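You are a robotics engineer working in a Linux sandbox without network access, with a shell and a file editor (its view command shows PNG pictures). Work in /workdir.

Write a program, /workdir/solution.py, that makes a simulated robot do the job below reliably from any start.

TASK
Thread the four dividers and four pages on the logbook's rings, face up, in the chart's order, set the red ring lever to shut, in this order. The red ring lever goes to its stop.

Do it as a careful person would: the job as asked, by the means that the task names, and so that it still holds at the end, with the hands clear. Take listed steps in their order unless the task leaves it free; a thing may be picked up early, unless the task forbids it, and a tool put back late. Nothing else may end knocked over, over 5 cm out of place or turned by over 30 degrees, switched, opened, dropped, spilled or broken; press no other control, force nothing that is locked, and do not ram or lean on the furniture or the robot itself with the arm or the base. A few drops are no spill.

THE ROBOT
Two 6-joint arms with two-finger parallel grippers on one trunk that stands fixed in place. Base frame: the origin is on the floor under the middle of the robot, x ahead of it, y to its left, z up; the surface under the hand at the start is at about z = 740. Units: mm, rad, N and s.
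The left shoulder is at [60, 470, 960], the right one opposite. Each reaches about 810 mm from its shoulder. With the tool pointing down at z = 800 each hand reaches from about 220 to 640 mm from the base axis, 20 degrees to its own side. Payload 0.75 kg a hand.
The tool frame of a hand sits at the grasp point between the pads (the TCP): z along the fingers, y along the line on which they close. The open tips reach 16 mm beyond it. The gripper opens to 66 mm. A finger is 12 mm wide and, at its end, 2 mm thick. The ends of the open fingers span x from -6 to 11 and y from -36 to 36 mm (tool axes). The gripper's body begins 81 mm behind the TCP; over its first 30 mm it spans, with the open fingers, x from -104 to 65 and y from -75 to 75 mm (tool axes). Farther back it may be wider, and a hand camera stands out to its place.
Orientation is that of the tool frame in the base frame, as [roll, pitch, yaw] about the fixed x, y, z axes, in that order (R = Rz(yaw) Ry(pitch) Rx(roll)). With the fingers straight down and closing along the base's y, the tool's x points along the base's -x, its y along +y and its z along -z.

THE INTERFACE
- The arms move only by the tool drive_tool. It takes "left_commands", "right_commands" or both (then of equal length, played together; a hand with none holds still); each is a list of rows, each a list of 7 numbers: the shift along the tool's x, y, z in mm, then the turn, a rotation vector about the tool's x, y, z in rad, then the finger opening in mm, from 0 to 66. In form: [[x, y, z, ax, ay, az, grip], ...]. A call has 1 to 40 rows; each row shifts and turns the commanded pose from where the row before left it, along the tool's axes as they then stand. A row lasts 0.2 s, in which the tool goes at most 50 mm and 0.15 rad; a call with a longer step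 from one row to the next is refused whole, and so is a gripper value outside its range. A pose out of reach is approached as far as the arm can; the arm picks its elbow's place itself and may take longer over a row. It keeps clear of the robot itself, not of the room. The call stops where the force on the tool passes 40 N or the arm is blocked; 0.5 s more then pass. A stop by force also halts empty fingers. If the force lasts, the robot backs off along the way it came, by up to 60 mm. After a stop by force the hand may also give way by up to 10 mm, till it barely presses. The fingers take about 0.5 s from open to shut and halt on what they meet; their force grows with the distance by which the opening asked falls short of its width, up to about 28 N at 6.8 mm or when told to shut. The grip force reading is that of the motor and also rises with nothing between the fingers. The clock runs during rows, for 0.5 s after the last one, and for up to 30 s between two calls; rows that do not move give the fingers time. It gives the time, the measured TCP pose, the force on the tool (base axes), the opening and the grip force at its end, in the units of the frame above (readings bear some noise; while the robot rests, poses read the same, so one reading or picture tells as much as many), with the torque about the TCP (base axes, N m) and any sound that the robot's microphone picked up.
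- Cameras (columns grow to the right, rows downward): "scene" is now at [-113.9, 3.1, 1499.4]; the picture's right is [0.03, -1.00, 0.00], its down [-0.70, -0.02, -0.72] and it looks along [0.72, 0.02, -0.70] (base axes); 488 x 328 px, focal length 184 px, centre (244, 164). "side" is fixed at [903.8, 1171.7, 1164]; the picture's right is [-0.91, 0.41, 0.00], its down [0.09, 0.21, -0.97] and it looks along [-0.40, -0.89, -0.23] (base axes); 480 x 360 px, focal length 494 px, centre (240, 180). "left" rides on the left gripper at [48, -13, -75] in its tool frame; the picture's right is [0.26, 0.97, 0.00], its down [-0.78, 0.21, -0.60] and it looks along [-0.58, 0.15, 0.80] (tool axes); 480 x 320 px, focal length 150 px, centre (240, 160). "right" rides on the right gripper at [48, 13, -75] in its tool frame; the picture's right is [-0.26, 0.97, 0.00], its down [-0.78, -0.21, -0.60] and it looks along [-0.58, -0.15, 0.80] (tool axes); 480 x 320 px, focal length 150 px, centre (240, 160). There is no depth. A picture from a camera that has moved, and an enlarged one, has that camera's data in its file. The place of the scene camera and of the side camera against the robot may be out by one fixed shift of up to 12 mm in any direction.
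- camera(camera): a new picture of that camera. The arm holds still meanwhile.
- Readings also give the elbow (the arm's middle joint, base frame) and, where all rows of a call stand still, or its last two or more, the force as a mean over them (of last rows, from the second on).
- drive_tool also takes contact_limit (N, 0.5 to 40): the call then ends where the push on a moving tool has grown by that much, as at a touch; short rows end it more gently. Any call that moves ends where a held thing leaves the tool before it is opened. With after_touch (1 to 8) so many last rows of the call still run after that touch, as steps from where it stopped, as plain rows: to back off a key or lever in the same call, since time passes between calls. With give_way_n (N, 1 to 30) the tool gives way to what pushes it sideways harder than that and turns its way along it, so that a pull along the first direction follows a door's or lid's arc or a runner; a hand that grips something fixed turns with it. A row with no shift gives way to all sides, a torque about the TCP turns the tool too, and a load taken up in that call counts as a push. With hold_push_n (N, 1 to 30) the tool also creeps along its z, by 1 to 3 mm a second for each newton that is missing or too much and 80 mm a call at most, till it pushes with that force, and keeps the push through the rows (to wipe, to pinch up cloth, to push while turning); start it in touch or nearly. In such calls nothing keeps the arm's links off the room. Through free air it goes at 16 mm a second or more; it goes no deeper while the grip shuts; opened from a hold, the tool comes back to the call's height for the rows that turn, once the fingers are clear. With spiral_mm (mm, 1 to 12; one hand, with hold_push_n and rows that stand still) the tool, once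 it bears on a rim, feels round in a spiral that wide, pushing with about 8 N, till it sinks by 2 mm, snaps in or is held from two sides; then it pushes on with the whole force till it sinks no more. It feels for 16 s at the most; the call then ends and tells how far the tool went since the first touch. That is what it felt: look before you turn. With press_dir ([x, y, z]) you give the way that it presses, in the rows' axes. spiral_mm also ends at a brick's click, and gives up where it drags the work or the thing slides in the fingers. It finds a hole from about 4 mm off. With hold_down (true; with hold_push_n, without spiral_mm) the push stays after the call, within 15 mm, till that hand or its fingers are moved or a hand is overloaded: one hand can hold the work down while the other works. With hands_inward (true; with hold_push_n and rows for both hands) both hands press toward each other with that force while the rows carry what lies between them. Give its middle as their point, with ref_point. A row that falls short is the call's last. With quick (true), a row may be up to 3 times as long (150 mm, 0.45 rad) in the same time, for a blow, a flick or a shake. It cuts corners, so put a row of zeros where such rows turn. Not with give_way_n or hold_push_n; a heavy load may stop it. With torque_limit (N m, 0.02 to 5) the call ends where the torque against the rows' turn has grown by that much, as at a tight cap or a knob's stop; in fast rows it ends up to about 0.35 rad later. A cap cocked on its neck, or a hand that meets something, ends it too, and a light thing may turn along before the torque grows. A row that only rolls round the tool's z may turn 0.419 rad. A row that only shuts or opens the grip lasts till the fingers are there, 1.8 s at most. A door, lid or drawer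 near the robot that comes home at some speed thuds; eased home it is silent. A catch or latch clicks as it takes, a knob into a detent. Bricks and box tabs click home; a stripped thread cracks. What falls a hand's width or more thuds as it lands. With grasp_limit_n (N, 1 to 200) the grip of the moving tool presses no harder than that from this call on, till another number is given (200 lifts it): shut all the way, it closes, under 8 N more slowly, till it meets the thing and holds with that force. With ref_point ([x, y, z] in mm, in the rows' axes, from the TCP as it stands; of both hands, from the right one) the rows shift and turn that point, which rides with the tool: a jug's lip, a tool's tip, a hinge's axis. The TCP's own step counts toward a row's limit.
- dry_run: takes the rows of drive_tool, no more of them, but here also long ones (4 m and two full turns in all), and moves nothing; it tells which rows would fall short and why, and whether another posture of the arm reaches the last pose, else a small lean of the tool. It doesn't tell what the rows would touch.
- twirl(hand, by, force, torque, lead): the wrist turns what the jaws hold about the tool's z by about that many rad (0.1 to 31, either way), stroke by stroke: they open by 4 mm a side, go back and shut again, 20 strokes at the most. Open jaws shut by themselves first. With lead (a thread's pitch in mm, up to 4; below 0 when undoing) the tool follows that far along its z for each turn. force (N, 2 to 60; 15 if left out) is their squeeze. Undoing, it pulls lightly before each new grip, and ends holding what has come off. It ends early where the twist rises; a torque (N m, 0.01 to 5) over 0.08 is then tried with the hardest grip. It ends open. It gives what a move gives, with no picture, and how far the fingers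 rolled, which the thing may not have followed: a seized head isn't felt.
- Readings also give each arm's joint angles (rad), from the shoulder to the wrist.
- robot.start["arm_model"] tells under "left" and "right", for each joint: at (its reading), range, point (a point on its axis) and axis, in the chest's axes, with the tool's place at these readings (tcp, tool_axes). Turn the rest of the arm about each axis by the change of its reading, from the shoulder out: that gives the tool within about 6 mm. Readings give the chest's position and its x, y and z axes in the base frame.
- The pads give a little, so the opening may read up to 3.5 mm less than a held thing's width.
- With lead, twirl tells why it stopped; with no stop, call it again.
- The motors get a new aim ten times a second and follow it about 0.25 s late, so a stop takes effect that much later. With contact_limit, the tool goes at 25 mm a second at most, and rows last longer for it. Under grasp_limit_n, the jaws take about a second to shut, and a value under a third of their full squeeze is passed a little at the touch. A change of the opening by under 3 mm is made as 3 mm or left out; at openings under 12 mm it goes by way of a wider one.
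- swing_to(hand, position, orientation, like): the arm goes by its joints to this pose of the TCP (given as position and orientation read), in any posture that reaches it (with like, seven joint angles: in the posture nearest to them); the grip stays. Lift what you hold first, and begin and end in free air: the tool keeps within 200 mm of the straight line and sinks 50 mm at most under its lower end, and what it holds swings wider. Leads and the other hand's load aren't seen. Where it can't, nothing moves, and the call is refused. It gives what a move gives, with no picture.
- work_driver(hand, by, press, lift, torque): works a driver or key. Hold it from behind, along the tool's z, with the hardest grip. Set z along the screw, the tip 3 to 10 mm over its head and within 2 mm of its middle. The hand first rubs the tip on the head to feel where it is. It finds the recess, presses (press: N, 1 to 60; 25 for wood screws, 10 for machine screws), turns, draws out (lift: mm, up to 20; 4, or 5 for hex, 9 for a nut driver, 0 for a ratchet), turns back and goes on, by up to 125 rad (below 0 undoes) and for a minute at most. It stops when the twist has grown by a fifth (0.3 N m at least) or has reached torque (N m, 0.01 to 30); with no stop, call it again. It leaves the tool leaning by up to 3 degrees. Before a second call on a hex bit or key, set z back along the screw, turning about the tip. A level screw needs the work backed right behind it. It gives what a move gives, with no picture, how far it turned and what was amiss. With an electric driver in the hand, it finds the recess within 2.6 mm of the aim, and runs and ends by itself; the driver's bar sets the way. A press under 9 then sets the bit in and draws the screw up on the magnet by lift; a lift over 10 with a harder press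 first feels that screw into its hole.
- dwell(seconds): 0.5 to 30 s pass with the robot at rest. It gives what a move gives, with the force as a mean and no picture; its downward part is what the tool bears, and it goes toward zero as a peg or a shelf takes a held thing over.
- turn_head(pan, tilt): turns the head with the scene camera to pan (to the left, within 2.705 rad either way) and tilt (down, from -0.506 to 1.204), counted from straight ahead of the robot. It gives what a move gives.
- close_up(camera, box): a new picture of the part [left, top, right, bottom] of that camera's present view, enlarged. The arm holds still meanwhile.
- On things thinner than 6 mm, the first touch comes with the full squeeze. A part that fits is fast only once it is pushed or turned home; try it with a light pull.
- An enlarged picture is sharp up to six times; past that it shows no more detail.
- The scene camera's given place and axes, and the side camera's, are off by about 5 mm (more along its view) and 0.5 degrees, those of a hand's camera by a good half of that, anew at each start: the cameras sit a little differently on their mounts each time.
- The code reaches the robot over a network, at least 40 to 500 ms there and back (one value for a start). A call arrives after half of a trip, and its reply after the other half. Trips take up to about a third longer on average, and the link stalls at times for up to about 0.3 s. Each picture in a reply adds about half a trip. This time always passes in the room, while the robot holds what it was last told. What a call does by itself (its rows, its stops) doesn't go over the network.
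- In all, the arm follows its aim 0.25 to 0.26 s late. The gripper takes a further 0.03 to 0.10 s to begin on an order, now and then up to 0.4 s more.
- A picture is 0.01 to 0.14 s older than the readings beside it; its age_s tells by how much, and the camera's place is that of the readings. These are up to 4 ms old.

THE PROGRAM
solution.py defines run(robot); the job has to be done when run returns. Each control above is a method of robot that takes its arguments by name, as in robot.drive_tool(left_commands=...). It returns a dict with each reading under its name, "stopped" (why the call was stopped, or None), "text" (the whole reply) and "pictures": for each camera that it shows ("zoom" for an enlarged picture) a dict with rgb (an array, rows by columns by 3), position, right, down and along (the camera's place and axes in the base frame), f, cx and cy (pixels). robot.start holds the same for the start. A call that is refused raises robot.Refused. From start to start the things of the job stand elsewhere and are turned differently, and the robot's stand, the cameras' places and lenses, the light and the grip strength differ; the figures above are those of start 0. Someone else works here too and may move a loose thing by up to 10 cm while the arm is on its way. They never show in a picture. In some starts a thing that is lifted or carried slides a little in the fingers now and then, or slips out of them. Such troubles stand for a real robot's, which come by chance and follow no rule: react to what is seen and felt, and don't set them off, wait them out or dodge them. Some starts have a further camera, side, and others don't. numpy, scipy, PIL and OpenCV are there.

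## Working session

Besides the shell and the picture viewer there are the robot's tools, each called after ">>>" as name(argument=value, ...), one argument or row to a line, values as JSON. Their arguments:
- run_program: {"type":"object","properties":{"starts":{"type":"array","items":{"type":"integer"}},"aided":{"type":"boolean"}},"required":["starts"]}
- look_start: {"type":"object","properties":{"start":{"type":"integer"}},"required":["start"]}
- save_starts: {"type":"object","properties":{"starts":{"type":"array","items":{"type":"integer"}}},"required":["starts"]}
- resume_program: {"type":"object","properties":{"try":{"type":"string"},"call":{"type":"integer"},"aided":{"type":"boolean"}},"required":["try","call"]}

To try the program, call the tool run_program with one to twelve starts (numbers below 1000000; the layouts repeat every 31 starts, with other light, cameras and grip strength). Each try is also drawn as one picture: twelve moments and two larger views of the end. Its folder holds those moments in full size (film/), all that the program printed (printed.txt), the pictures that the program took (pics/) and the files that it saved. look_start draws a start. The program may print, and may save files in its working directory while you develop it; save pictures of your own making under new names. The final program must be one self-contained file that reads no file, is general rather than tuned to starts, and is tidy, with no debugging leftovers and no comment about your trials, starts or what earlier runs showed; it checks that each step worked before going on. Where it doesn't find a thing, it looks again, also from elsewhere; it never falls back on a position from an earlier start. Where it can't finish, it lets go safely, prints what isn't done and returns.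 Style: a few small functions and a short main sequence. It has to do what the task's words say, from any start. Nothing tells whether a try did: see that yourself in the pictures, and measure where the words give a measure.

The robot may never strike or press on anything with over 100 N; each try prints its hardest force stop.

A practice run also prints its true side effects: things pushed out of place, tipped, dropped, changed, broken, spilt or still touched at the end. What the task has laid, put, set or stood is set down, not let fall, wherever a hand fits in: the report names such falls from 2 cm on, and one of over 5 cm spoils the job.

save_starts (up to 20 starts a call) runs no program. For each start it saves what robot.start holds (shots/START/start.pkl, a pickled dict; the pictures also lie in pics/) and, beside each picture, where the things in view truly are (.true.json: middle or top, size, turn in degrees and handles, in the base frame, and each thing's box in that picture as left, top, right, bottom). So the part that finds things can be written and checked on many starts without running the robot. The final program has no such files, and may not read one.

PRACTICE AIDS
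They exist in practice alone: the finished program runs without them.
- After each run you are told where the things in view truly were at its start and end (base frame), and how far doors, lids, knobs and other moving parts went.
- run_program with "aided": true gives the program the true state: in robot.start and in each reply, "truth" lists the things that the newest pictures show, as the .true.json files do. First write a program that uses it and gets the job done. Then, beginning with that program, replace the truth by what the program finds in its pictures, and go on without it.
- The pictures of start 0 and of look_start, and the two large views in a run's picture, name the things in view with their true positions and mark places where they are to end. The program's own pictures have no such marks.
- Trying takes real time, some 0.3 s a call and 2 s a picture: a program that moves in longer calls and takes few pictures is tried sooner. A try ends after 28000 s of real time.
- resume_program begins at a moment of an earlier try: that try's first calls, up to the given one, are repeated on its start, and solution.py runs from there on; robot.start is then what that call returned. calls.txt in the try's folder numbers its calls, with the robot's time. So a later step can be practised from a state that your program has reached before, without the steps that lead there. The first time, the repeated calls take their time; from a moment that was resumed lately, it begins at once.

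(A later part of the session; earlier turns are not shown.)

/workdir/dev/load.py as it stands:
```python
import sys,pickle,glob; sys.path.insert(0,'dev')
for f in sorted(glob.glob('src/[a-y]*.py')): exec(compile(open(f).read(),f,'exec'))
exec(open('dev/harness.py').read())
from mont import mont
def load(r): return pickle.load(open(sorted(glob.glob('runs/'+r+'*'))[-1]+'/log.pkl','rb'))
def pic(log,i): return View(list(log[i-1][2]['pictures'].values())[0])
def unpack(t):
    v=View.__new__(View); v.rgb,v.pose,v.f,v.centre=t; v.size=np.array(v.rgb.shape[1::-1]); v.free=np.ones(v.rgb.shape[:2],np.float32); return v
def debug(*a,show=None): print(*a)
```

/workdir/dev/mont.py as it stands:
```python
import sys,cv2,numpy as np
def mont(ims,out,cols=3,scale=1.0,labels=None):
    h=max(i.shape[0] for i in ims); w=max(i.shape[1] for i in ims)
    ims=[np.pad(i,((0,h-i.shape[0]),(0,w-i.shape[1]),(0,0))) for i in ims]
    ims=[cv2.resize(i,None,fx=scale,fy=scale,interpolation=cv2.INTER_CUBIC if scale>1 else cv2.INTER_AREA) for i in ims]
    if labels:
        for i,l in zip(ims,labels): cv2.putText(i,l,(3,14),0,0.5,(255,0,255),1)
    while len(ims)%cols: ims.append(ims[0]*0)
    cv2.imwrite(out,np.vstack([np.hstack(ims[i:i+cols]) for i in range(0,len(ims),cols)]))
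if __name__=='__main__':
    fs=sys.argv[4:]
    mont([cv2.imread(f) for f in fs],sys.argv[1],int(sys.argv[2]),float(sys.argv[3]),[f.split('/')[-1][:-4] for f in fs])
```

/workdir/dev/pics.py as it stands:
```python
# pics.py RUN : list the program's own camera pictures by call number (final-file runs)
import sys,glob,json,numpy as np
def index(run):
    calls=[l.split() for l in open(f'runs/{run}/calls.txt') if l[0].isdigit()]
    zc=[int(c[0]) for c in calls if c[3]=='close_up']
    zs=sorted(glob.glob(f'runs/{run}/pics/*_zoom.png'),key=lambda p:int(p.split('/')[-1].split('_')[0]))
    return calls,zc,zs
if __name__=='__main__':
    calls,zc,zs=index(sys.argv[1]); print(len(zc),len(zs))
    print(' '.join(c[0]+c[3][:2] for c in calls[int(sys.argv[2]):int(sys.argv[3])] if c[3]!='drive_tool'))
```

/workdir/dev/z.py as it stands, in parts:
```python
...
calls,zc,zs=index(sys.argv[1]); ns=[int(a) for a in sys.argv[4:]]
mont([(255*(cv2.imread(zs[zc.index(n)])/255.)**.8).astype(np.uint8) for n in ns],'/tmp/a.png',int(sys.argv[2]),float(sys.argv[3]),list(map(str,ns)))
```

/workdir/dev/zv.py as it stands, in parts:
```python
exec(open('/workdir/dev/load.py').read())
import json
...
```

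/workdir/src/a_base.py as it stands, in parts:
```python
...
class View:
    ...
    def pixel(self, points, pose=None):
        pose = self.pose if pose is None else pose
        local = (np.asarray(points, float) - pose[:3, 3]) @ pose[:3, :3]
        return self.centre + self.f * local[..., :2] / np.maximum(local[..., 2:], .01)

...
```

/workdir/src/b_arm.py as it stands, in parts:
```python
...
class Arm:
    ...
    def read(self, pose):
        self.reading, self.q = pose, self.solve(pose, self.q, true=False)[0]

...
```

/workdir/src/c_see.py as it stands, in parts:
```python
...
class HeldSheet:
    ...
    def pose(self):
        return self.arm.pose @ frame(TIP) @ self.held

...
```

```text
truly, at the end (base frame, mm): blue divider middle [449.0, -96.0, 744.0], turned -93.0 degrees; shut down page middle [445.0, -93.0, 745.0], its own corners [[364.0, -36.0, 745.0], [355.0, -143.0, 745.0], [525.0, -158.0, 745.0], [534.0, -50.0, 745.0]], 100% lying open; green divider middle [448.0, -96.0, 746.0], turned -94.0 degrees; cameras page middle [448.0, -92.0, 747.0], its own corners [[364.0, -40.0, 747.0], [361.0, -148.0, 747.0], [532.0, -152.0, 747.0], [535.0, -44.0, 747.0]], 100% lying open; yellow divider middle [448.0, -97.0, 748.0], turned -93.0 degrees; batteries page middle [448.0, -91.0, 749.0], its own corners [[365.0, -37.0, 749.0], [359.0, -145.0, 749.0], [530.0, -153.0, 749.0], [535.0, -46.0, 749.0]], 100% lying open; red divider middle [447.0, -98.0, 750.0], turned -93.0 degrees; start up page middle [447.0, -92.0, 751.0], its own corners [[364.0, -37.0, 751.0], [358.0, -145.0, 750.0], [528.0, -155.0, 750.0], [535.0, -48.0, 751.0]], 100% lying open; logbook binder middle [447.0, -85.0, 756.0], turned -93.0 degrees; red ring lever middle [372.0, -17.0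, 761.0], turned to -0.0 degrees (shut 0.0, open 45.0)
truly, parts that move: red ring lever turns from 0 (shut) to 45 (open) degrees: 45 at the start, -0 to 45 on the way, -0 at the end; logbook ring bow turns from 0 (shut) to 45 (open) degrees: 45 at the start, -0 to 45 on the way, -0 at the end; logbook front cover turns from 90 (shut) to 0 (open) degrees: -0 at the start, -0 to 0.3 on the way, -0 at the end; logbook spine turns from 90 (shut) to 0 (open) degrees: -0 at the start, -0.4 to -0 on the way, -0 at the end; hole punch lever turns from 0 (shut) to 16 (open) degrees: -0 at the start, -0 to -0 on the way, -0 at the end
All eight sheets are on the rings, and the rings are shut.

start 1099: the program ran to its end; ended at 1158 s after 653 calls; force stops 0; side effects: none; picture: runs/067_start1099/film.png
truly, at the start (base frame, mm): blue divider middle [558.0, 288.0, 786.0], turned -91.0 degrees; shut down page middle [380.0, -254.0, 762.0], its own corners [[294.0, -204.0, 761.0], [294.0, -312.0, 762.0], [465.0, -312.0, 762.0], [465.0, -204.0, 762.0]], 100% lying open; green divider middle [562.0, -423.0, 786.0], turned -86.0 degrees; cameras page middle [380.0, 436.0, 762.0], its own corners [[295.0, 486.0, 761.0], [295.0, 378.0, 761.0], [466.0, 378.0, 762.0], [466.0, 486.0, 762.0]], 100% lying open; yellow divider middle [558.0, 444.0, 786.0], turned -88.0 degrees; batteries page middle [380.0, -388.0, 762.0], its own corners [[294.0, -338.0, 761.0], [294.0, -446.0, 761.0], [465.0, -446.0, 762.0], [465.0, -338.0, 762.0]], 100% lying open; red divider middle [540.0, -250.0, 786.0], turned -90.0 degrees; start up page middle [380.0, 302.0, 762.0], its own corners [[295.0, 352.0, 761.0], [295.0, 244.0, 761.0], [466.0, 244.0, 762.0], [466.0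, 352.0, 762.0]], 100% lying open; logbook binder middle [458.0, -71.0, 756.0], turned -100.0 degrees; red ring lever middle [383.0, 7.0, 751.0], turned to 45.0 degrees (shut 0.0, open 45.0); logbook ring bow middle [471.0, 5.0, 774.0], turned to 45.0 degrees (shut 0.0, open 45.0); logbook front cover middle [493.0, 132.0, 741.0], turned to -0.0 degrees (shut 90.0, open 0.0); logbook spine middle [476.0, 31.0, 741.0], turned to -0.0 degrees (shut 90.0, open 0.0)
truly, at the end (base frame, mm): blue divider middle [452.0, -84.0, 744.0], turned -100.0 degrees; shut down page middle [452.0, -79.0, 745.0], its own corners [[378.0, -13.0, 745.0], [357.0, -119.0, 745.0], [525.0, -152.0, 745.0], [546.0, -46.0, 745.0]], 100% lying open; green divider middle [454.0, -83.0, 746.0], turned -100.0 degrees; cameras page middle [453.0, -78.0, 747.0], its own corners [[378.0, -14.0, 747.0], [358.0, -120.0, 747.0], [526.0, -151.0, 747.0], [546.0, -45.0, 747.0]], 100% lying open; yellow divider middle [456.0, -82.0, 748.0], turned -98.0 degrees; batteries page middle [452.0, -79.0, 749.0], its own corners [[378.0, -13.0, 749.0], [357.0, -119.0, 749.0], [525.0, -152.0, 748.0], [546.0, -46.0, 749.0]], 100% lying open; red divider middle [455.0, -84.0, 750.0], turned -99.0 degrees; start up page middle [453.0, -78.0, 751.0], its own corners [[378.0, -13.0, 751.0], [358.0, -119.0, 750.0], [526.0, -151.0, 750.0], [546.0, -45.0, 751.0]], 100% lying open; logbook binder middle [455.0, -70.0, 756.0], turned -100.0 degrees; red ring lever middle [389.0, 6.0, 761.0], turned to -0.0 degrees (shut 0.0, open 45.0)
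truly, parts that move: red ring lever turns from 0 (shut) to 45 (open) degrees: 45 at the start, -0 to 45 on the way, -0 at the end; logbook ring bow turns from 0 (shut) to 45 (open) degrees: 45 at the start, -0 to 45 on the way, -0 at the end; logbook front cover turns from 90 (shut) to 0 (open) degrees: -0 at the start, -0 to 1.1 on the way, -0 at the end; logbook spine turns from 90 (shut) to 0 (open) degrees: -0 at the start, -1.4 to 0.1 on the way, -0 at the end; hole punch lever turns from 0 (shut) to 16 (open) degrees: -0 at the start, -0 to -0 on the way, -0 at the end
All eight sheets are on the rings, and the rings are shut.

start 1020: the program ran to its end; ended at 982 s after 651 calls; force stops 0; side effects: none; picture: runs/067_start1020/film.png
truly, at the start (base frame, mm): blue divider middle [555.0, 298.0, 786.0], turned -90.0 degrees; shut down page middle [380.0, -254.0, 762.0], its own corners [[294.0, -204.0, 761.0], [294.0, -312.0, 762.0], [465.0, -312.0, 762.0], [465.0, -204.0, 762.0]], 100% lying open; green divider middle [549.0, -413.0, 786.0], turned -96.0 degrees; cameras page middle [380.0, 436.0, 762.0], its own corners [[295.0, 486.0, 761.0], [295.0, 378.0, 761.0], [466.0, 378.0, 762.0], [466.0, 486.0, 762.0]], 100% lying open; yellow divider middle [566.0, 462.0, 786.0], turned -89.0 degrees; batteries page middle [380.0, -388.0, 762.0], its own corners [[294.0, -338.0, 761.0], [294.0, -446.0, 761.0], [465.0, -446.0, 762.0], [465.0, -338.0, 762.0]], 100% lying open; red divider middle [538.0, -247.0, 786.0], turned -89.0 degrees; start up page middle [380.0, 302.0, 762.0], its own corners [[295.0, 352.0, 761.0], [295.0, 244.0, 761.0], [466.0, 244.0, 762.0], [466.0, 352.0, 762.0]], 100% lying open; logbook binder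 middle [452.0, -61.0, 756.0], turned -85.0 degrees; red ring lever middle [360.0, -4.0, 751.0], turned to 45.0 degrees (shut 0.0, open 45.0); logbook ring bow middle [445.0, 16.0, 774.0], turned to 45.0 degrees (shut 0.0, open 45.0); logbook front cover middle [435.0, 144.0, 741.0], turned to -0.0 degrees (shut 90.0, open 0.0); logbook spine middle [443.0, 42.0, 741.0], turned to -0.0 degrees (shut 90.0, open 0.0)
truly, at the end (base frame, mm): blue divider middle [453.0, -77.0, 744.0], turned -86.0 degrees; shut down page middle [450.0, -73.0, 745.0], its own corners [[362.0, -27.0, 745.0], [368.0, -135.0, 745.0], [539.0, -126.0, 745.0], [533.0, -18.0, 745.0]], 100% lying open; green divider middle [452.0, -77.0, 746.0], turned -85.0 degrees; cameras page middle [451.0, -73.0, 747.0], its own corners [[363.0, -27.0, 747.0], [368.0, -135.0, 747.0], [539.0, -126.0, 747.0], [533.0, -18.0, 747.0]], 100% lying open; yellow divider middle [453.0, -77.0, 748.0], turned -85.0 degrees; batteries page middle [451.0, -73.0, 749.0], its own corners [[363.0, -27.0, 749.0], [368.0, -135.0, 749.0], [539.0, -126.0, 749.0], [533.0, -18.0, 749.0]], 100% lying open; red divider middle [453.0, -77.0, 750.0], turned -85.0 degrees; start up page middle [451.0, -73.0, 751.0], its own corners [[362.0, -29.0, 751.0], [369.0, -136.0, 750.0], [540.0, -124.0, 750.0], [532.0, -17.0, 751.0]], 100% lying open; logbook binder middle [451.0, -64.0, 756.0], turned -86.0 degrees; red ring lever middle [368.0, -6.0, 761.0], turned to -0.0 degrees (shut 0.0, open 45.0)
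truly, parts that move: red ring lever turns from 0 (shut) to 45 (open) degrees: 45 at the start, -0 to 45 on the way, -0 at the end; logbook ring bow turns from 0 (shut) to 45 (open) degrees: 45 at the start, -0 to 45 on the way, -0 at the end; logbook front cover turns from 90 (shut) to 0 (open) degrees: -0 at the start, -0 to 0.9 on the way, -0 at the end; logbook spine turns from 90 (shut) to 0 (open) degrees: -0 at the start, -1.2 to -0 on the way, -0 at the end; hole punch lever turns from 0 (shut) to 16 (open) degrees: -0 at the start, -0 to -0 on the way, -0 at the end
All eight sheets are on the rings, and the rings are shut.

start 1111: the program ran to its end; ended at 950 s after 596 calls; force stops 0; side effects: none; picture: runs/067_start1111/film.png
truly, at the start (base frame, mm): blue divider middle [554.0, 263.0, 786.0], turned -91.0 degrees; shut down page middle [380.0, -254.0, 762.0], its own corners [[295.0, -204.0, 761.0], [294.0, -312.0, 762.0], [465.0, -312.0, 762.0], [465.0, -204.0, 762.0]], 100% lying open; green divider middle [555.0, -408.0, 786.0], turned -85.0 degrees; cameras page middle [380.0, 436.0, 762.0], its own corners [[295.0, 486.0, 761.0], [295.0, 378.0, 761.0], [465.0, 378.0, 762.0], [465.0, 486.0, 762.0]], 100% lying open; yellow divider middle [541.0, 449.0, 786.0], turned -86.0 degrees; batteries page middle [380.0, -388.0, 762.0], its own corners [[295.0, -338.0, 761.0], [295.0, -446.0, 761.0], [465.0, -446.0, 762.0], [465.0, -338.0, 762.0]], 100% lying open; red divider middle [568.0, -250.0, 786.0], turned -90.0 degrees; start up page middle [380.0, 302.0, 762.0], its own corners [[295.0, 352.0, 761.0], [295.0, 244.0, 761.0], [465.0, 244.0, 762.0], [465.0, 352.0, 762.0]], 100% lying open; logbook binder middle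 [510.0, -69.0, 756.0], turned -107.0 degrees; red ring lever middle [445.0, 18.0, 751.0], turned to 45.0 degrees (shut 0.0, open 45.0); logbook front cover middle [570.0, 128.0, 741.0], turned to -0.0 degrees (shut 90.0, open 0.0); logbook ring bow middle [532.0, 5.0, 774.0], turned to 45.0 degrees (shut 0.0, open 45.0); logbook spine middle [540.0, 30.0, 741.0], turned to -0.0 degrees (shut 90.0, open 0.0)
truly, at the end (base frame, mm): blue divider middle [510.0, -80.0, 744.0], turned -107.0 degrees; shut down page middle [506.0, -82.0, 745.0], its own corners [[438.0, -10.0, 745.0], [408.0, -113.0, 745.0], [571.0, -162.0, 745.0], [602.0, -59.0, 745.0]], 100% lying open; green divider middle [510.0, -78.0, 746.0], turned -107.0 degrees; cameras page middle [509.0, -74.0, 747.0], its own corners [[443.0, 0.0, 747.0], [410.0, -103.0, 747.0], [573.0, -155.0, 747.0], [606.0, -52.0, 747.0]], 100% lying open; yellow divider middle [509.0, -78.0, 748.0], turned -107.0 degrees; batteries page middle [510.0, -74.0, 749.0], its own corners [[443.0, -1.0, 749.0], [411.0, -104.0, 749.0], [574.0, -155.0, 749.0], [606.0, -51.0, 749.0]], 100% lying open; red divider middle [509.0, -79.0, 750.0], turned -106.0 degrees; start up page middle [510.0, -75.0, 751.0], its own corners [[442.0, -4.0, 751.0], [412.0, -108.0, 750.0], [577.0, -155.0, 750.0], [606.0, -51.0, 751.0]], 100% lying open; logbook binder middle [512.0, -68.0, 756.0], turned -107.0 degrees; red ring lever middle [455.0, 16.0, 761.0], turned to -0.0 degrees (shut 0.0, open 45.0)
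truly, parts that move: red ring lever turns from 0 (shut) to 45 (open) degrees: 45 at the start, -0 to 45 on the way, -0 at the end; logbook front cover turns from 90 (shut) to 0 (open) degrees: -0 at the start, -0 to 2.1 on the way, -0 at the end; logbook ring bow turns from 0 (shut) to 45 (open) degrees: 45 at the start, -0 to 45 on the way, -0 at the end; logbook spine turns from 90 (shut) to 0 (open) degrees: -0 at the start, -2.8 to -0 on the way, -0 at the end; hole punch lever turns from 0 (shut) to 16 (open) degrees: -0 at the start, -0 to -0 on the way, -0 at the end
All eight sheets are on the rings, and the rings are shut.

start 1104: the program ran to its end; ended at 1223 s after 639 calls; force stops 0; side effects: none; picture: runs/067_start1104/film.png
truly, at the start (base frame, mm): blue divider middle [571.0, 294.0, 786.0], turned -91.0 degrees; shut down page middle [380.0, -254.0, 762.0], its own corners [[295.0, -204.0, 761.0], [294.0, -312.0, 762.0], [465.0, -312.0, 762.0], [465.0, -204.0, 762.0]], 100% lying open; green divider middle [559.0, -406.0, 786.0], turned -81.0 degrees; cameras page middle [380.0, 436.0, 762.0], its own corners [[295.0, 486.0, 761.0], [295.0, 378.0, 761.0], [465.0, 378.0, 762.0], [465.0, 486.0, 762.0]], 100% lying open; yellow divider middle [557.0, 447.0, 786.0], turned -85.0 degrees; batteries page middle [380.0, -388.0, 762.0], its own corners [[295.0, -338.0, 761.0], [295.0, -446.0, 761.0], [465.0, -446.0, 762.0], [465.0, -338.0, 762.0]], 100% lying open; red divider middle [553.0, -248.0, 786.0], turned -89.0 degrees; start up page middle [380.0, 302.0, 762.0], its own corners [[295.0, 352.0, 761.0], [295.0, 244.0, 761.0], [465.0, 244.0, 762.0], [465.0, 352.0, 762.0]], 100% lying open; logbook binder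 middle [492.0, -67.0, 756.0], turned -99.0 degrees; red ring lever middle [416.0, 9.0, 751.0], turned to 45.0 degrees (shut 0.0, open 45.0); logbook ring bow middle [504.0, 9.0, 774.0], turned to 45.0 degrees (shut 0.0, open 45.0); logbook spine middle [508.0, 35.0, 741.0], turned to -0.0 degrees (shut 90.0, open 0.0); logbook front cover middle [523.0, 136.0, 741.0], turned to -0.0 degrees (shut 90.0, open 0.0)
truly, at the end (base frame, mm): blue divider middle [488.0, -78.0, 744.0], turned -100.0 degrees; shut down page middle [488.0, -72.0, 745.0], its own corners [[415.0, -5.0, 745.0], [392.0, -111.0, 745.0], [559.0, -147.0, 745.0], [582.0, -42.0, 745.0]], 100% lying open; green divider middle [491.0, -78.0, 746.0], turned -99.0 degrees; cameras page middle [488.0, -72.0, 747.0], its own corners [[414.0, -6.0, 747.0], [393.0, -112.0, 747.0], [560.0, -146.0, 747.0], [582.0, -40.0, 747.0]], 100% lying open; yellow divider middle [488.0, -76.0, 748.0], turned -100.0 degrees; batteries page middle [489.0, -73.0, 749.0], its own corners [[414.0, -8.0, 749.0], [394.0, -114.0, 749.0], [562.0, -146.0, 749.0], [582.0, -39.0, 749.0]], 100% lying open; red divider middle [488.0, -78.0, 750.0], turned -100.0 degrees; start up page middle [489.0, -74.0, 751.0], its own corners [[414.0, -9.0, 751.0], [394.0, -115.0, 750.0], [563.0, -146.0, 750.0], [582.0, -40.0, 751.0]], 100% lying open; logbook binder middle [491.0, -65.0, 756.0], turned -100.0 degrees; red ring lever middle [425.0, 11.0, 761.0], turned to -0.0 degrees (shut 0.0, open 45.0)
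truly, parts that move: red ring lever turns from 0 (shut) to 45 (open) degrees: 45 at the start, -0 to 45 on the way, -0 at the end; logbook ring bow turns from 0 (shut) to 45 (open) degrees: 45 at the start, -0 to 45 on the way, -0 at the end; logbook spine turns from 90 (shut) to 0 (open) degrees: -0 at the start, -2 to -0 on the way, -0 at the end; logbook front cover turns from 90 (shut) to 0 (open) degrees: -0 at the start, -0 to 1.5 on the way, -0 at the end; hole punch lever turns from 0 (shut) to 16 (open) degrees: -0 at the start, -0 to -0 on the way, -0 at the end
All eight sheets are on the rings, and the rings are shut.

start 777041: the program ran to its end; ended at 1070 s after 634 calls; force stops 0; side effects: none; picture: runs/067_start777041/film.png
truly, at the start (base frame, mm): blue divider middle [554.0, 263.0, 786.0], turned -91.0 degrees; shut down page middle [380.0, -254.0, 762.0], its own corners [[294.0, -204.0, 761.0], [294.0, -312.0, 762.0], [465.0, -312.0, 762.0], [465.0, -204.0, 762.0]], 100% lying open; green divider middle [555.0, -408.0, 786.0], turned -85.0 degrees; cameras page middle [380.0, 436.0, 762.0], its own corners [[295.0, 486.0, 761.0], [295.0, 378.0, 761.0], [466.0, 378.0, 762.0], [466.0, 486.0, 762.0]], 100% lying open; yellow divider middle [541.0, 449.0, 786.0], turned -86.0 degrees; batteries page middle [380.0, -388.0, 762.0], its own corners [[294.0, -338.0, 761.0], [294.0, -446.0, 761.0], [465.0, -446.0, 762.0], [465.0, -338.0, 762.0]], 100% lying open; red divider middle [568.0, -250.0, 786.0], turned -90.0 degrees; start up page middle [380.0, 302.0, 762.0], its own corners [[295.0, 352.0, 761.0], [295.0, 244.0, 761.0], [466.0, 244.0, 762.0], [466.0, 352.0, 762.0]], 100% lying open; logbook binder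 middle [510.0, -69.0, 756.0], turned -107.0 degrees; red ring lever middle [445.0, 18.0, 751.0], turned to 45.0 degrees (shut 0.0, open 45.0); logbook ring bow middle [532.0, 5.0, 774.0], turned to 45.0 degrees (shut 0.0, open 45.0); logbook spine middle [540.0, 30.0, 741.0], turned to -0.0 degrees (shut 90.0, open 0.0); logbook front cover middle [570.0, 128.0, 741.0], turned to -0.0 degrees (shut 90.0, open 0.0); filing chart middle [786.0, 89.0, 873.0], turned -87.0 degrees
truly, at the end (base frame, mm): blue divider middle [534.0, -81.0, 744.0], turned -103.0 degrees; shut down page middle [535.0, -76.0, 745.0], its own corners [[466.0, -6.0, 745.0], [438.0, -110.0, 745.0], [603.0, -154.0, 745.0], [631.0, -49.0, 745.0]], 100% lying open; green divider middle [536.0, -81.0, 746.0], turned -103.0 degrees; cameras page middle [537.0, -76.0, 747.0], its own corners [[466.0, -6.0, 747.0], [439.0, -111.0, 747.0], [605.0, -153.0, 747.0], [632.0, -49.0, 747.0]], 100% lying open; yellow divider middle [536.0, -81.0, 748.0], turned -103.0 degrees; batteries page middle [537.0, -76.0, 749.0], its own corners [[466.0, -7.0, 749.0], [440.0, -112.0, 749.0], [606.0, -152.0, 749.0], [632.0, -48.0, 749.0]], 100% lying open; red divider middle [537.0, -81.0, 750.0], turned -103.0 degrees; start up page middle [537.0, -76.0, 751.0], its own corners [[465.0, -9.0, 751.0], [441.0, -114.0, 750.0], [608.0, -151.0, 750.0], [632.0, -46.0, 751.0]], 100% lying open; logbook binder middle [539.0, -69.0, 756.0], turned -103.0 degrees; red ring lever middle [477.0, 11.0, 761.0], turned to -0.0 degrees (shut 0.0, open 45.0)
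truly, parts that move: red ring lever turns from 0 (shut) to 45 (open) degrees: 45 at the start, -0 to 45 on the way, -0 at the end; logbook ring bow turns from 0 (shut) to 45 (open) degrees: 45 at the start, -0 to 45 on the way, -0 at the end; logbook spine turns from 90 (shut) to 0 (open) degrees: -0 at the start, -0.6 to -0 on the way, -0 at the end; logbook front cover turns from 90 (shut) to 0 (open) degrees: -0 at the start, -0 to 0.4 on the way, -0 at the end; hole punch lever turns from 0 (shut) to 16 (open) degrees: -0 at the start, -0 to -0 on the way, -0 at the end
586 STOPPED stopped in row 10 (left hand): the held thing left the tool; the commanded pose is now the measured one
A step was broken off, because the left arm was stopped: stopped in row 10 (left hand): the held thing left the tool; the commanded pose is now the measured one
623 STOPPED stopped in row 1 (left hand): the held thing left the tool; the commanded pose is now the measured one
A step was broken off, because the left arm was stopped: stopped in row 1 (left hand): the held thing left the tool; the commanded pose is now the measured one
All eight sheets are on the rings, and the rings are shut.

start 743774: the program ran to its end; ended at 973 s after 597 calls; force stops 0; side effects: none; picture: runs/067_start743774/film.png
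truly, at the start (base frame, mm): blue divider middle [565.0, 267.0, 786.0], turned -92.0 degrees; shut down page middle [380.0, -254.0, 762.0], its own corners [[294.0, -204.0, 761.0], [294.0, -312.0, 762.0], [465.0, -312.0, 762.0], [465.0, -204.0, 762.0]], 100% lying open; green divider middle [548.0, -413.0, 786.0], turned -88.0 degrees; cameras page middle [380.0, 436.0, 762.0], its own corners [[295.0, 486.0, 761.0], [295.0, 378.0, 761.0], [466.0, 378.0, 762.0], [466.0, 486.0, 762.0]], 100% lying open; yellow divider middle [549.0, 445.0, 786.0], turned -98.0 degrees; batteries page middle [380.0, -388.0, 762.0], its own corners [[294.0, -338.0, 761.0], [294.0, -446.0, 761.0], [465.0, -446.0, 762.0], [465.0, -338.0, 762.0]], 100% lying open; red divider middle [545.0, -245.0, 786.0], turned -92.0 degrees; start up page middle [380.0, 302.0, 762.0], its own corners [[295.0, 352.0, 761.0], [295.0, 244.0, 761.0], [466.0, 244.0, 762.0], [466.0, 352.0, 762.0]], 100% lying open; logbook binder middle [509.0, -64.0, 756.0], turned -85.0 degrees; red ring lever middle [418.0, -7.0, 751.0], turned to 45.0 degrees (shut 0.0, open 45.0); logbook ring bow middle [503.0, 13.0, 774.0], turned to 45.0 degrees (shut 0.0, open 45.0); logbook spine middle [501.0, 39.0, 741.0], turned to -0.0 degrees (shut 90.0, open 0.0); logbook front cover middle [493.0, 141.0, 741.0], turned to -0.0 degrees (shut 90.0, open 0.0)
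truly, at the end (base frame, mm): blue divider middle [511.0, -75.0, 744.0], turned -86.0 degrees; shut down page middle [513.0, -69.0, 745.0], its own corners [[423.0, -28.0, 745.0], [434.0, -136.0, 745.0], [604.0, -118.0, 745.0], [593.0, -10.0, 745.0]], 100% lying open; green divider middle [512.0, -75.0, 746.0], turned -86.0 degrees; cameras page middle [513.0, -69.0, 747.0], its own corners [[423.0, -28.0, 747.0], [434.0, -135.0, 747.0], [604.0, -118.0, 747.0], [593.0, -10.0, 747.0]], 100% lying open; yellow divider middle [512.0, -75.0, 748.0], turned -86.0 degrees; batteries page middle [513.0, -69.0, 749.0], its own corners [[423.0, -28.0, 749.0], [434.0, -135.0, 749.0], [604.0, -118.0, 749.0], [593.0, -11.0, 749.0]], 100% lying open; red divider middle [514.0, -76.0, 750.0], turned -85.0 degrees; start up page middle [513.0, -69.0, 751.0], its own corners [[423.0, -28.0, 751.0], [434.0, -135.0, 750.0], [604.0, -119.0, 750.0], [593.0, -11.0, 751.0]], 100% lying open; logbook binder middle [513.0, -63.0, 756.0], turned -84.0 degrees; red ring lever middle [428.0, -7.0, 761.0], turned to -0.0 degrees (shut 0.0, open 45.0)
truly, parts that move: red ring lever turns from 0 (shut) to 45 (open) degrees: 45 at the start, -0 to 45 on the way, -0 at the end; logbook ring bow turns from 0 (shut) to 45 (open) degrees: 45 at the start, -0 to 45 on the way, -0 at the end; logbook spine turns from 90 (shut) to 0 (open) degrees: -0 at the start, -1.1 to -0 on the way, -0 at the end; logbook front cover turns from 90 (shut) to 0 (open) degrees: -0 at the start, -0 to 0.8 on the way, -0 at the end; hole punch lever turns from 0 (shut) to 16 (open) degrees: -0 at the start, -0 to -0 on the way, -0 at the end
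A step was broken off, because the fingers do not get round its corner
All eight sheets are on the rings, and the rings are shut.

start 1004: the program ran to its end; ended at 1210 s after 625 calls; force stops 0; side effects: none; picture: runs/067_start1004/film.png
truly, at the start (base frame, mm): blue divider middle [568.0, 290.0, 786.0], turned -90.0 degrees; shut down page middle [380.0, -254.0, 762.0], its own corners [[295.0, -204.0, 761.0], [294.0, -312.0, 762.0], [465.0, -312.0, 762.0], [465.0, -204.0, 762.0]], 100% lying open; green divider middle [549.0, -403.0, 786.0], turned -92.0 degrees; cameras page middle [380.0, 436.0, 762.0], its own corners [[295.0, 486.0, 761.0], [295.0, 378.0, 761.0], [465.0, 378.0, 762.0], [465.0, 486.0, 762.0]], 100% lying open; yellow divider middle [549.0, 443.0, 786.0], turned -97.0 degrees; batteries page middle [380.0, -388.0, 762.0], its own corners [[295.0, -338.0, 761.0], [295.0, -446.0, 761.0], [465.0, -446.0, 762.0], [465.0, -338.0, 762.0]], 100% lying open; red divider middle [568.0, -250.0, 786.0], turned -90.0 degrees; start up page middle [380.0, 302.0, 762.0], its own corners [[295.0, 352.0, 761.0], [295.0, 244.0, 761.0], [465.0, 244.0, 762.0], [465.0, 352.0, 762.0]], 100% lying open; logbook binder middle [517.0, -74.0, 756.0], turned -90.0 degrees; red ring lever middle [430.0, -10.0, 751.0], turned to 45.0 degrees (shut 0.0, open 45.0); logbook ring bow middle [517.0, 3.0, 774.0], turned to 45.0 degrees (shut 0.0, open 45.0); logbook spine middle [517.0, 29.0, 741.0], turned to -0.0 degrees (shut 90.0, open 0.0); logbook front cover middle [517.0, 131.0, 741.0], turned to -0.0 degrees (shut 90.0, open 0.0); filing chart middle [789.0, -19.0, 873.0], turned -92.0 degrees
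truly, at the end (base frame, mm): blue divider middle [512.0, -82.0, 744.0], turned -93.0 degrees; shut down page middle [512.0, -79.0, 745.0], its own corners [[429.0, -24.0, 745.0], [424.0, -132.0, 745.0], [595.0, -141.0, 745.0], [600.0, -33.0, 745.0]], 100% lying open; green divider middle [513.0, -83.0, 746.0], turned -93.0 degrees; cameras page middle [513.0, -79.0, 747.0], its own corners [[430.0, -25.0, 747.0], [425.0, -132.0, 747.0], [595.0, -141.0, 747.0], [601.0, -33.0, 747.0]], 100% lying open; yellow divider middle [513.0, -82.0, 748.0], turned -92.0 degrees; batteries page middle [513.0, -79.0, 749.0], its own corners [[430.0, -24.0, 749.0], [425.0, -132.0, 749.0], [596.0, -141.0, 749.0], [601.0, -33.0, 749.0]], 100% lying open; red divider middle [514.0, -84.0, 750.0], turned -91.0 degrees; start up page middle [512.0, -79.0, 751.0], its own corners [[429.0, -25.0, 751.0], [425.0, -133.0, 750.0], [596.0, -139.0, 750.0], [599.0, -32.0, 751.0]], 100% lying open; logbook binder middle [514.0, -71.0, 756.0], turned -90.0 degrees; red ring lever middle [436.0, -6.0, 761.0], turned to -0.0 degrees (shut 0.0, open 45.0)
truly, parts that move: red ring lever turns from 0 (shut) to 45 (open) degrees: 45 at the start, -0 to 45 on the way, -0 at the end; logbook ring bow turns from 0 (shut) to 45 (open) degrees: 45 at the start, -0 to 45 on the way, -0 at the end; logbook spine turns from 90 (shut) to 0 (open) degrees: -0 at the start, -1.4 to -0 on the way, -0 at the end; logbook front cover turns from 90 (shut) to 0 (open) degrees: -0 at the start, -0 to 1 on the way, -0 at the end; hole punch lever turns from 0 (shut) to 16 (open) degrees: -0 at the start, -0 to -0 on the way, -0 at the end
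All eight sheets are on the rings, and the rings are shut.

start 611838: the program ran to its end; ended at 915 s after 590 calls; force stops 0; side effects: none; picture: runs/067_start611838/film.png
truly, at the start (base frame, mm): blue divider middle [565.0, 267.0, 786.0], turned -92.0 degrees; shut down page middle [380.0, -254.0, 762.0], its own corners [[294.0, -204.0, 761.0], [294.0, -312.0, 762.0], [465.0, -312.0, 762.0], [465.0, -204.0, 762.0]], 100% lying open; green divider middle [548.0, -413.0, 786.0], turned -88.0 degrees; cameras page middle [380.0, 436.0, 762.0], its own corners [[295.0, 486.0, 761.0], [295.0, 378.0, 761.0], [466.0, 378.0, 762.0], [466.0, 486.0, 762.0]], 100% lying open; yellow divider middle [549.0, 445.0, 786.0], turned -98.0 degrees; batteries page middle [380.0, -388.0, 762.0], its own corners [[294.0, -338.0, 761.0], [294.0, -446.0, 761.0], [465.0, -446.0, 762.0], [465.0, -338.0, 762.0]], 100% lying open; red divider middle [545.0, -245.0, 786.0], turned -92.0 degrees; start up page middle [380.0, 302.0, 762.0], its own corners [[295.0, 352.0, 761.0], [295.0, 244.0, 761.0], [466.0, 244.0, 762.0], [466.0, 352.0, 762.0]], 100% lying open; logbook binder middle [509.0, -64.0, 756.0], turned -85.0 degrees; red ring lever middle [418.0, -7.0, 751.0], turned to 45.0 degrees (shut 0.0, open 45.0); logbook ring bow middle [503.0, 13.0, 774.0], turned to 45.0 degrees (shut 0.0, open 45.0); logbook spine middle [501.0, 39.0, 741.0], turned to -0.0 degrees (shut 90.0, open 0.0); logbook front cover middle [493.0, 141.0, 741.0], turned to -0.0 degrees (shut 90.0, open 0.0)
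truly, at the end (base frame, mm): blue divider middle [506.0, -74.0, 744.0], turned -87.0 degrees; shut down page middle [508.0, -68.0, 745.0], its own corners [[418.0, -25.0, 745.0], [427.0, -133.0, 745.0], [598.0, -119.0, 745.0], [589.0, -11.0, 745.0]], 100% lying open; green divider middle [506.0, -74.0, 746.0], turned -86.0 degrees; cameras page middle [507.0, -69.0, 747.0], its own corners [[418.0, -26.0, 747.0], [427.0, -133.0, 747.0], [597.0, -119.0, 747.0], [589.0, -12.0, 747.0]], 100% lying open; yellow divider middle [507.0, -75.0, 748.0], turned -87.0 degrees; batteries page middle [507.0, -69.0, 749.0], its own corners [[418.0, -26.0, 749.0], [427.0, -134.0, 749.0], [597.0, -119.0, 749.0], [588.0, -12.0, 749.0]], 100% lying open; red divider middle [509.0, -75.0, 750.0], turned -86.0 degrees; start up page middle [508.0, -68.0, 751.0], its own corners [[419.0, -26.0, 750.0], [428.0, -133.0, 750.0], [598.0, -119.0, 750.0], [589.0, -11.0, 751.0]], 100% lying open; logbook binder middle [508.0, -62.0, 756.0], turned -86.0 degrees; red ring lever middle [424.0, -4.0, 761.0], turned to -0.0 degrees (shut 0.0, open 45.0)
truly, parts that move: red ring lever turns from 0 (shut) to 45 (open) degrees: 45 at the start, -0 to 45 on the way, -0 at the end; logbook ring bow turns from 0 (shut) to 45 (open) degrees: 45 at the start, -0 to 45 on the way, -0 at the end; logbook spine turns from 90 (shut) to 0 (open) degrees: -0 at the start, -0.7 to -0 on the way, -0 at the end; logbook front cover turns from 90 (shut) to 0 (open) degrees: -0 at the start, -0 to 0.5 on the way, -0 at the end; hole punch lever turns from 0 (shut) to 16 (open) degrees: -0 at the start, -0 to -0 on the way, -0 at the end
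All eight sheets are on the rings, and the rings are shut.
```

```bash
cd /workdir && export OPENBLAS_NUM_THREADS=1; awk '$1>=105 && $1<=240 && ($2=="holes"||$2=="pitch"||$2=="LOOSE"||$2=="HOLES"||$2=="lay"||$2=="check"||$2=="rims")' runs/067_start1111/dbg.txt | head -48; echo; tail -42 runs/067_start777041/dbg.txt | cut -c1-150; python3 dev/clear.py 067 | grep -A3 "pitch\|lay.*right"
```

```text
119 check ('binder', 'white') 0.93 [ 0. -0.  0.]
124 rims [ 0.  -0.  -0.1 -0.1 -0.2  0.7] [[15, 16], [16, 16]]
124 holes [-6.3 -4.2 46.2 -6.5 -3.  48.4]
124 pitch 33
128 rims [ 0.1 -0.2 -0.1 -1.5  1.   6.6] [[16, 16], [9, 16]]
128 holes [-0.1  1.6 11.1 -0.3  1.   9.7]
133 rims [ 0.2 -0.3  0.   0.2 -0.3  0.7] [[16, 16], [16, 16]]
133 holes [-0.6  2.6 -1.6 -0.7  3.  -1.2]
138 rims [ 0.2 -0.3 -0.1 -1.2  0.8  6.7] [[16, 16], [9, 16]]
138 holes [0.8 3.1 2.4 0.5 2.9 1.8]
141 rims [ 0.1 -0.5  0.3  1.  -1.   1.7] [[16, 11], [13, 15]]
141 holes [ 3.8  6.1 -3.6  4.5  4.5 -3.7]
141 HOLES ('page', 'blue') 0 [ 3.8  6.1 -3.6  4.5  4.5 -3.7] -16
144 rims [ 0.  -0.3  0.5  0.1 -1.   1.8] [[16, 14], [15, 12]]
144 holes [ 1.1 -1.  -4.8  1.  -1.8 -6.8]
144 HOLES ('page', 'blue') 1 [ 1.1 -1.  -4.8  1.  -1.8 -6.8] -16
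147 rims [-0.1 -0.3  0.4 -0.  -0.5  0.8] [[15, 14], [15, 14]]
147 holes [  0.2  -0.7 -20.6   0.3   0.3 -20.2]
147 LOOSE [  0.2  -0.7 -20.6   0.3   0.3 -20.2] True
147 pitch 54
147 lay [-30. -93.  13.]
153 check ('binder', 'white') 1.0 [-0.1  0.   0. ]
154 check ('page', 'blue') 1.0 [-1.1 -0.  -2.2]
155 check ('divider', 'green') 0.88 [-0.  0.  0.]
194 check ('binder', 'white') 0.88 [-0.  0.  0.]
199 rims [ 0.5 -0.4 -0.   0.7 -0.2 -0.4] [[15, 8], [15, 9]]
199 holes [-3.5 -5.6 46.3 -3.3 -5.5 44.5]
199 pitch 31
203 rims [ 0.3 -0.3 -0.1  0.8 -0.4 -0.3] [[16, 10], [14, 9]]
203 holes [ 0.3 -1.3 19.8  0.8 -1.4 20.2]
207 rims [ 0.3 -0.4 -0.3  0.4 -0.3 -0.5] [[15, 12], [14, 11]]
207 holes [-0.8 -0.3  6.2 -0.6  0.2  6. ]
210 rims [-0.  -0.6  0.1 -0.2 -0.6  0.6] [[15, 9], [14, 12]]
210 holes [ -0.5  -0.4 -15.2  -0.6  -0.5 -14.3]
210 HOLES ('divider', 'green') 0 [ -0.5  -0.4 -15.2  -0.6  -0.5 -14.3] -16.8
210 pitch 39
210 lay [-60. -93.  13.]
216 check ('binder', 'white') 1.0 [ 0. -0.  0.]
217 check ('divider', 'green') 0.88 [ 1.5 -0.6 -0.7]
218 check ('page', 'green') 1.0 [-0. -0.  0.]

542 rims [ 0.2 -0.6 -0.4  0.2 -0.1 -0.2] [[16, 13], [10, 14]]
542 holes [-2.   8.  19.7 -2.6  5.6 14.4]
547 binder [ 0.  -0.   0.   0.6  0.5 -1. ] 0.92
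547 sheet [-0.4 -1.6 -2.2  3.5 -1.4  0.8  1.8 -0.4 -0.8 -2.1 -0.8 -0.5] 0.81
547 rims [ 0.3 -0.3 -0.  -0.1 -0.   0. ] [[16, 16], [8, 16]]
547 holes [ 0.5  3.1  0.8 -0.4  2.8  0.6]
551 binder [-0.   0.  -0.   0.7  0.4 -1.1] 0.92
551 sheet [ 0.7 -1.1 -1.   0.3  0.  -0.3  0.1  0.1  0.1 -0.3  0.1  0.7] 0.82
551 rims [ 0.1 -0.2  0.  -0.1 -0.1  0.1] [[16, 16], [9, 16]]
551 holes [0.7 3.3 1.6 0.2 2.7 1.2]
554 binder [ 0.   0.   0.   0.7  0.2 -1.1] 0.91
554 sheet [-0.1  0.4  0.7  3.7 -0.5  0.6  2.6  0.9  0.7  0.5 -2.1  0.8] 0.85
554 rims [ 0.2 -0.3  0.4  0.1 -0.2  0.6] [[14, 15], [13, 15]]
554 holes [-1.1 -1.4 -9.8 -1.4  0.7 -9.3]
554 HOLES ('page', 'red') 0 [-1.1 -1.4 -9.8 -1.4  0.7 -9.3] -16
557 binder [-0.  -0.   0.   0.7  0.4 -1.2] 0.92
557 sheet [ 0.3 -0.2 -4.7  2.5  4.9 -4.5  7.8  4.6  0.3  3.4 -0.9 -3.9] 0.87
557 rims [ 0.  -0.1  0.7 -0.2 -0.1  0.3] [[14, 14], [14, 15]]
557 holes [  0.3  -1.1 -15.3   0.1  -0.9 -15.5]
557 LOOSE [  0.3  -1.1 -15.3   0.1  -0.9 -15.5] True
557 pitch 39
557 lay [  0. -93.  13.]
563 check ('binder', 'white') 0.95 [-0. -0.  0.]
564 check ('page', 'red') 0.98 [-0.8 -1.7 -0. ]
565 check ('binder', 'white') 0.95 [-0. -0. -0.]
566 lever pitch 40 left 0
568 fix left [-1.2  0.4 -0.1 -0.7 -0.1  0.2] 1.7 259 272
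570 fix left [-0.4 -0.4  1.8 -0.3  0.1 -0.1] 2.1 241 256
570 target 0.94 [-0.1  0.  -0. ]
586 TROUBLE the left arm was stopped: stopped in row 10 (left hand): the held thing left the tool; the commanded pose is now the measured one
594 check ('binder', 'white') 0.85 [14.   1.4  1.5]
595 red 1.0
596 check ('binder', 'white') 0.85 [ 0. -0. -0.]
597 lever pitch 40 left 0
599 fix left [ 0.3  0.3 -2.   0.4 -0.1  0.1] 1.4 272 283
601 fix left [-0.3 -0.1  1.4 -0.3  0.1 -0.1] 1.8 207 229
601 target 0.9 [-0.1  0.  -0. ]
623 TROUBLE the left arm was stopped: stopped in row 1 (left hand): the held thing left the tool; the commanded pose is now the measured one
631 check ('binder', 'white') 0.97 [5.6 3.1 1.8]
632 red 0.0
633 check ('binder', 'white') 0.96 [ 0. -0. -0.]
634 check ('page', 'red') 1.0 [-1.5  0.8  0.5]
('lay', 'div', 'right') 48 [10.4 12.  13.2 14.5 16.5]
('lay', 'pag', 'left') 48 [297.  299.1 299.1 300.1 301.2]
('lay', 'pag', 'right') 48 [ 6.   8.1  9.1 11.9 13.7]
     [ 6.  21.9] ('067_start1004', 142, 2, 14)
     [ 7.6 45.3] ('067_start1020', 439, 6, 14)
     [ 8.1 47.8] ('067_start551752', 294, 4, 14)
--
('pitch', 'div', 'right') 48 [14.4 15.3 15.7 18.6 20.2]
('pitch', 'pag', 'right') 48 [ 4.8  7.1  7.7  9.7 12.6]
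     [ 4.8 35.1] ('067_start1004', 136, 2, 14)
     [ 5.1 33.5] ('067_start190223', 560, 8, 12)
     [ 6.9 55.9] ('067_start1020', 136, 2, 14)
```

```bash
cd /workdir && export OPENBLAS_NUM_THREADS=1; cat dev/zv.py; grep -n "lay\|check ('\(page\|div\)" runs/067_start1111/dbg.txt | cut -d: -f2 | tail -26 | cut -c1-70 | paste - - -; cat > /tmp/v.py <<'E'
exec(open('dev/load.py').read())
st,log=load('067_start1111')
ims=[]
for n in [int(a) for a in sys.argv[1:]]:
    v=pic(log,n); raw=list(log[n-1][2]['pictures'].values())[0]['rgb']
    u=v.pixel([508,-70,748]); s=v.f/norm(v.pose[:3,3]-[508,-70,748]); k=2.3/s
    M=np.array([[k,0,220-k*u[0]],[0,k,220-k*u[1]]])
    im=cv2.warpAffine(raw[...,::-1].copy(),M,(440,440),flags=cv2.INTER_CUBIC); cv2.putText(im,str(n),(5,15),0,.5,(255,0,255)); ims.append(im)
while len(ims)%4: ims.append(ims[0]*0)
cv2.imwrite('/tmp/a.png',np.vstack([np.hstack(ims[i:i+4]) for i in range(0,len(ims),4)]))
E
python3 /tmp/v.py 143 146 154 194 209 217 $(grep "check ('page', 'green')" runs/067_start1111/dbg.txt | tail -1 | cut -d' ' -f1) 596
```

```text
exec(open('/workdir/dev/load.py').read())
import json
from pics import index
def zview(path):
    d=json.load(open(path[:-3]+'json')); d['rgb']=cv2.imread(path)[...,::-1]; return View(d)
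def zcall(run,n):
    calls,zc,zs=index(run); return zview(zs[zc.index(n)])
17 check ('page', 'blue') 1.0 [-0.7  0.2  0. ]	22 check ('divider', 'blue') 0.88 [ 0.   0.  -0.1]	70 lay [ -60. -103.   13.]
77 check ('divider', 'blue') 0.89 [ 1.6 -0.7 -0.6]	78 check ('page', 'blue') 0.98 [-0.3 -0.   0. ]	147 lay [-30. -93.  13.]
154 check ('page', 'blue') 1.0 [-1.1 -0.  -2.2]	155 check ('divider', 'green') 0.88 [-0.  0.  0.]	210 lay [-60. -93.  13.]
217 check ('divider', 'green') 0.88 [ 1.5 -0.6 -0.7]	218 check ('page', 'green') 1.0 [-0. -0.  0.]	270 lay [-30. -93.  13.]
277 check ('page', 'green') 1.0 [-1.5 -0.1 -2.2]	278 check ('divider', 'yellow') 0.89 [0. 0. 0.]	319 lay [-60. -93.  13.]
326 check ('divider', 'yellow') 0.91 [-0.2  0.5 -1.1]	327 check ('page', 'yellow') 1.0 [ 0.  0. -0.]	411 lay [-30. -93.  13.]
418 check ('page', 'yellow') 0.93 [-0.9  0.2 -2.1]	419 check ('divider', 'red') 0.88 [-0.  -0.  -0.1]	494 lay [-60. -93.  13.]
501 check ('divider', 'red') 0.89 [-0.4 -0.6 -1.2]	502 check ('page', 'red') 1.0 [ 0. -0. -0.]	551 lay [ -0. -93.  13.]
558 check ('page', 'red') 1.0 [-0.8 -1.4 -0.9]	596 check ('page', 'red') 1.0 [-1.4 -0.1  0.7]	
```

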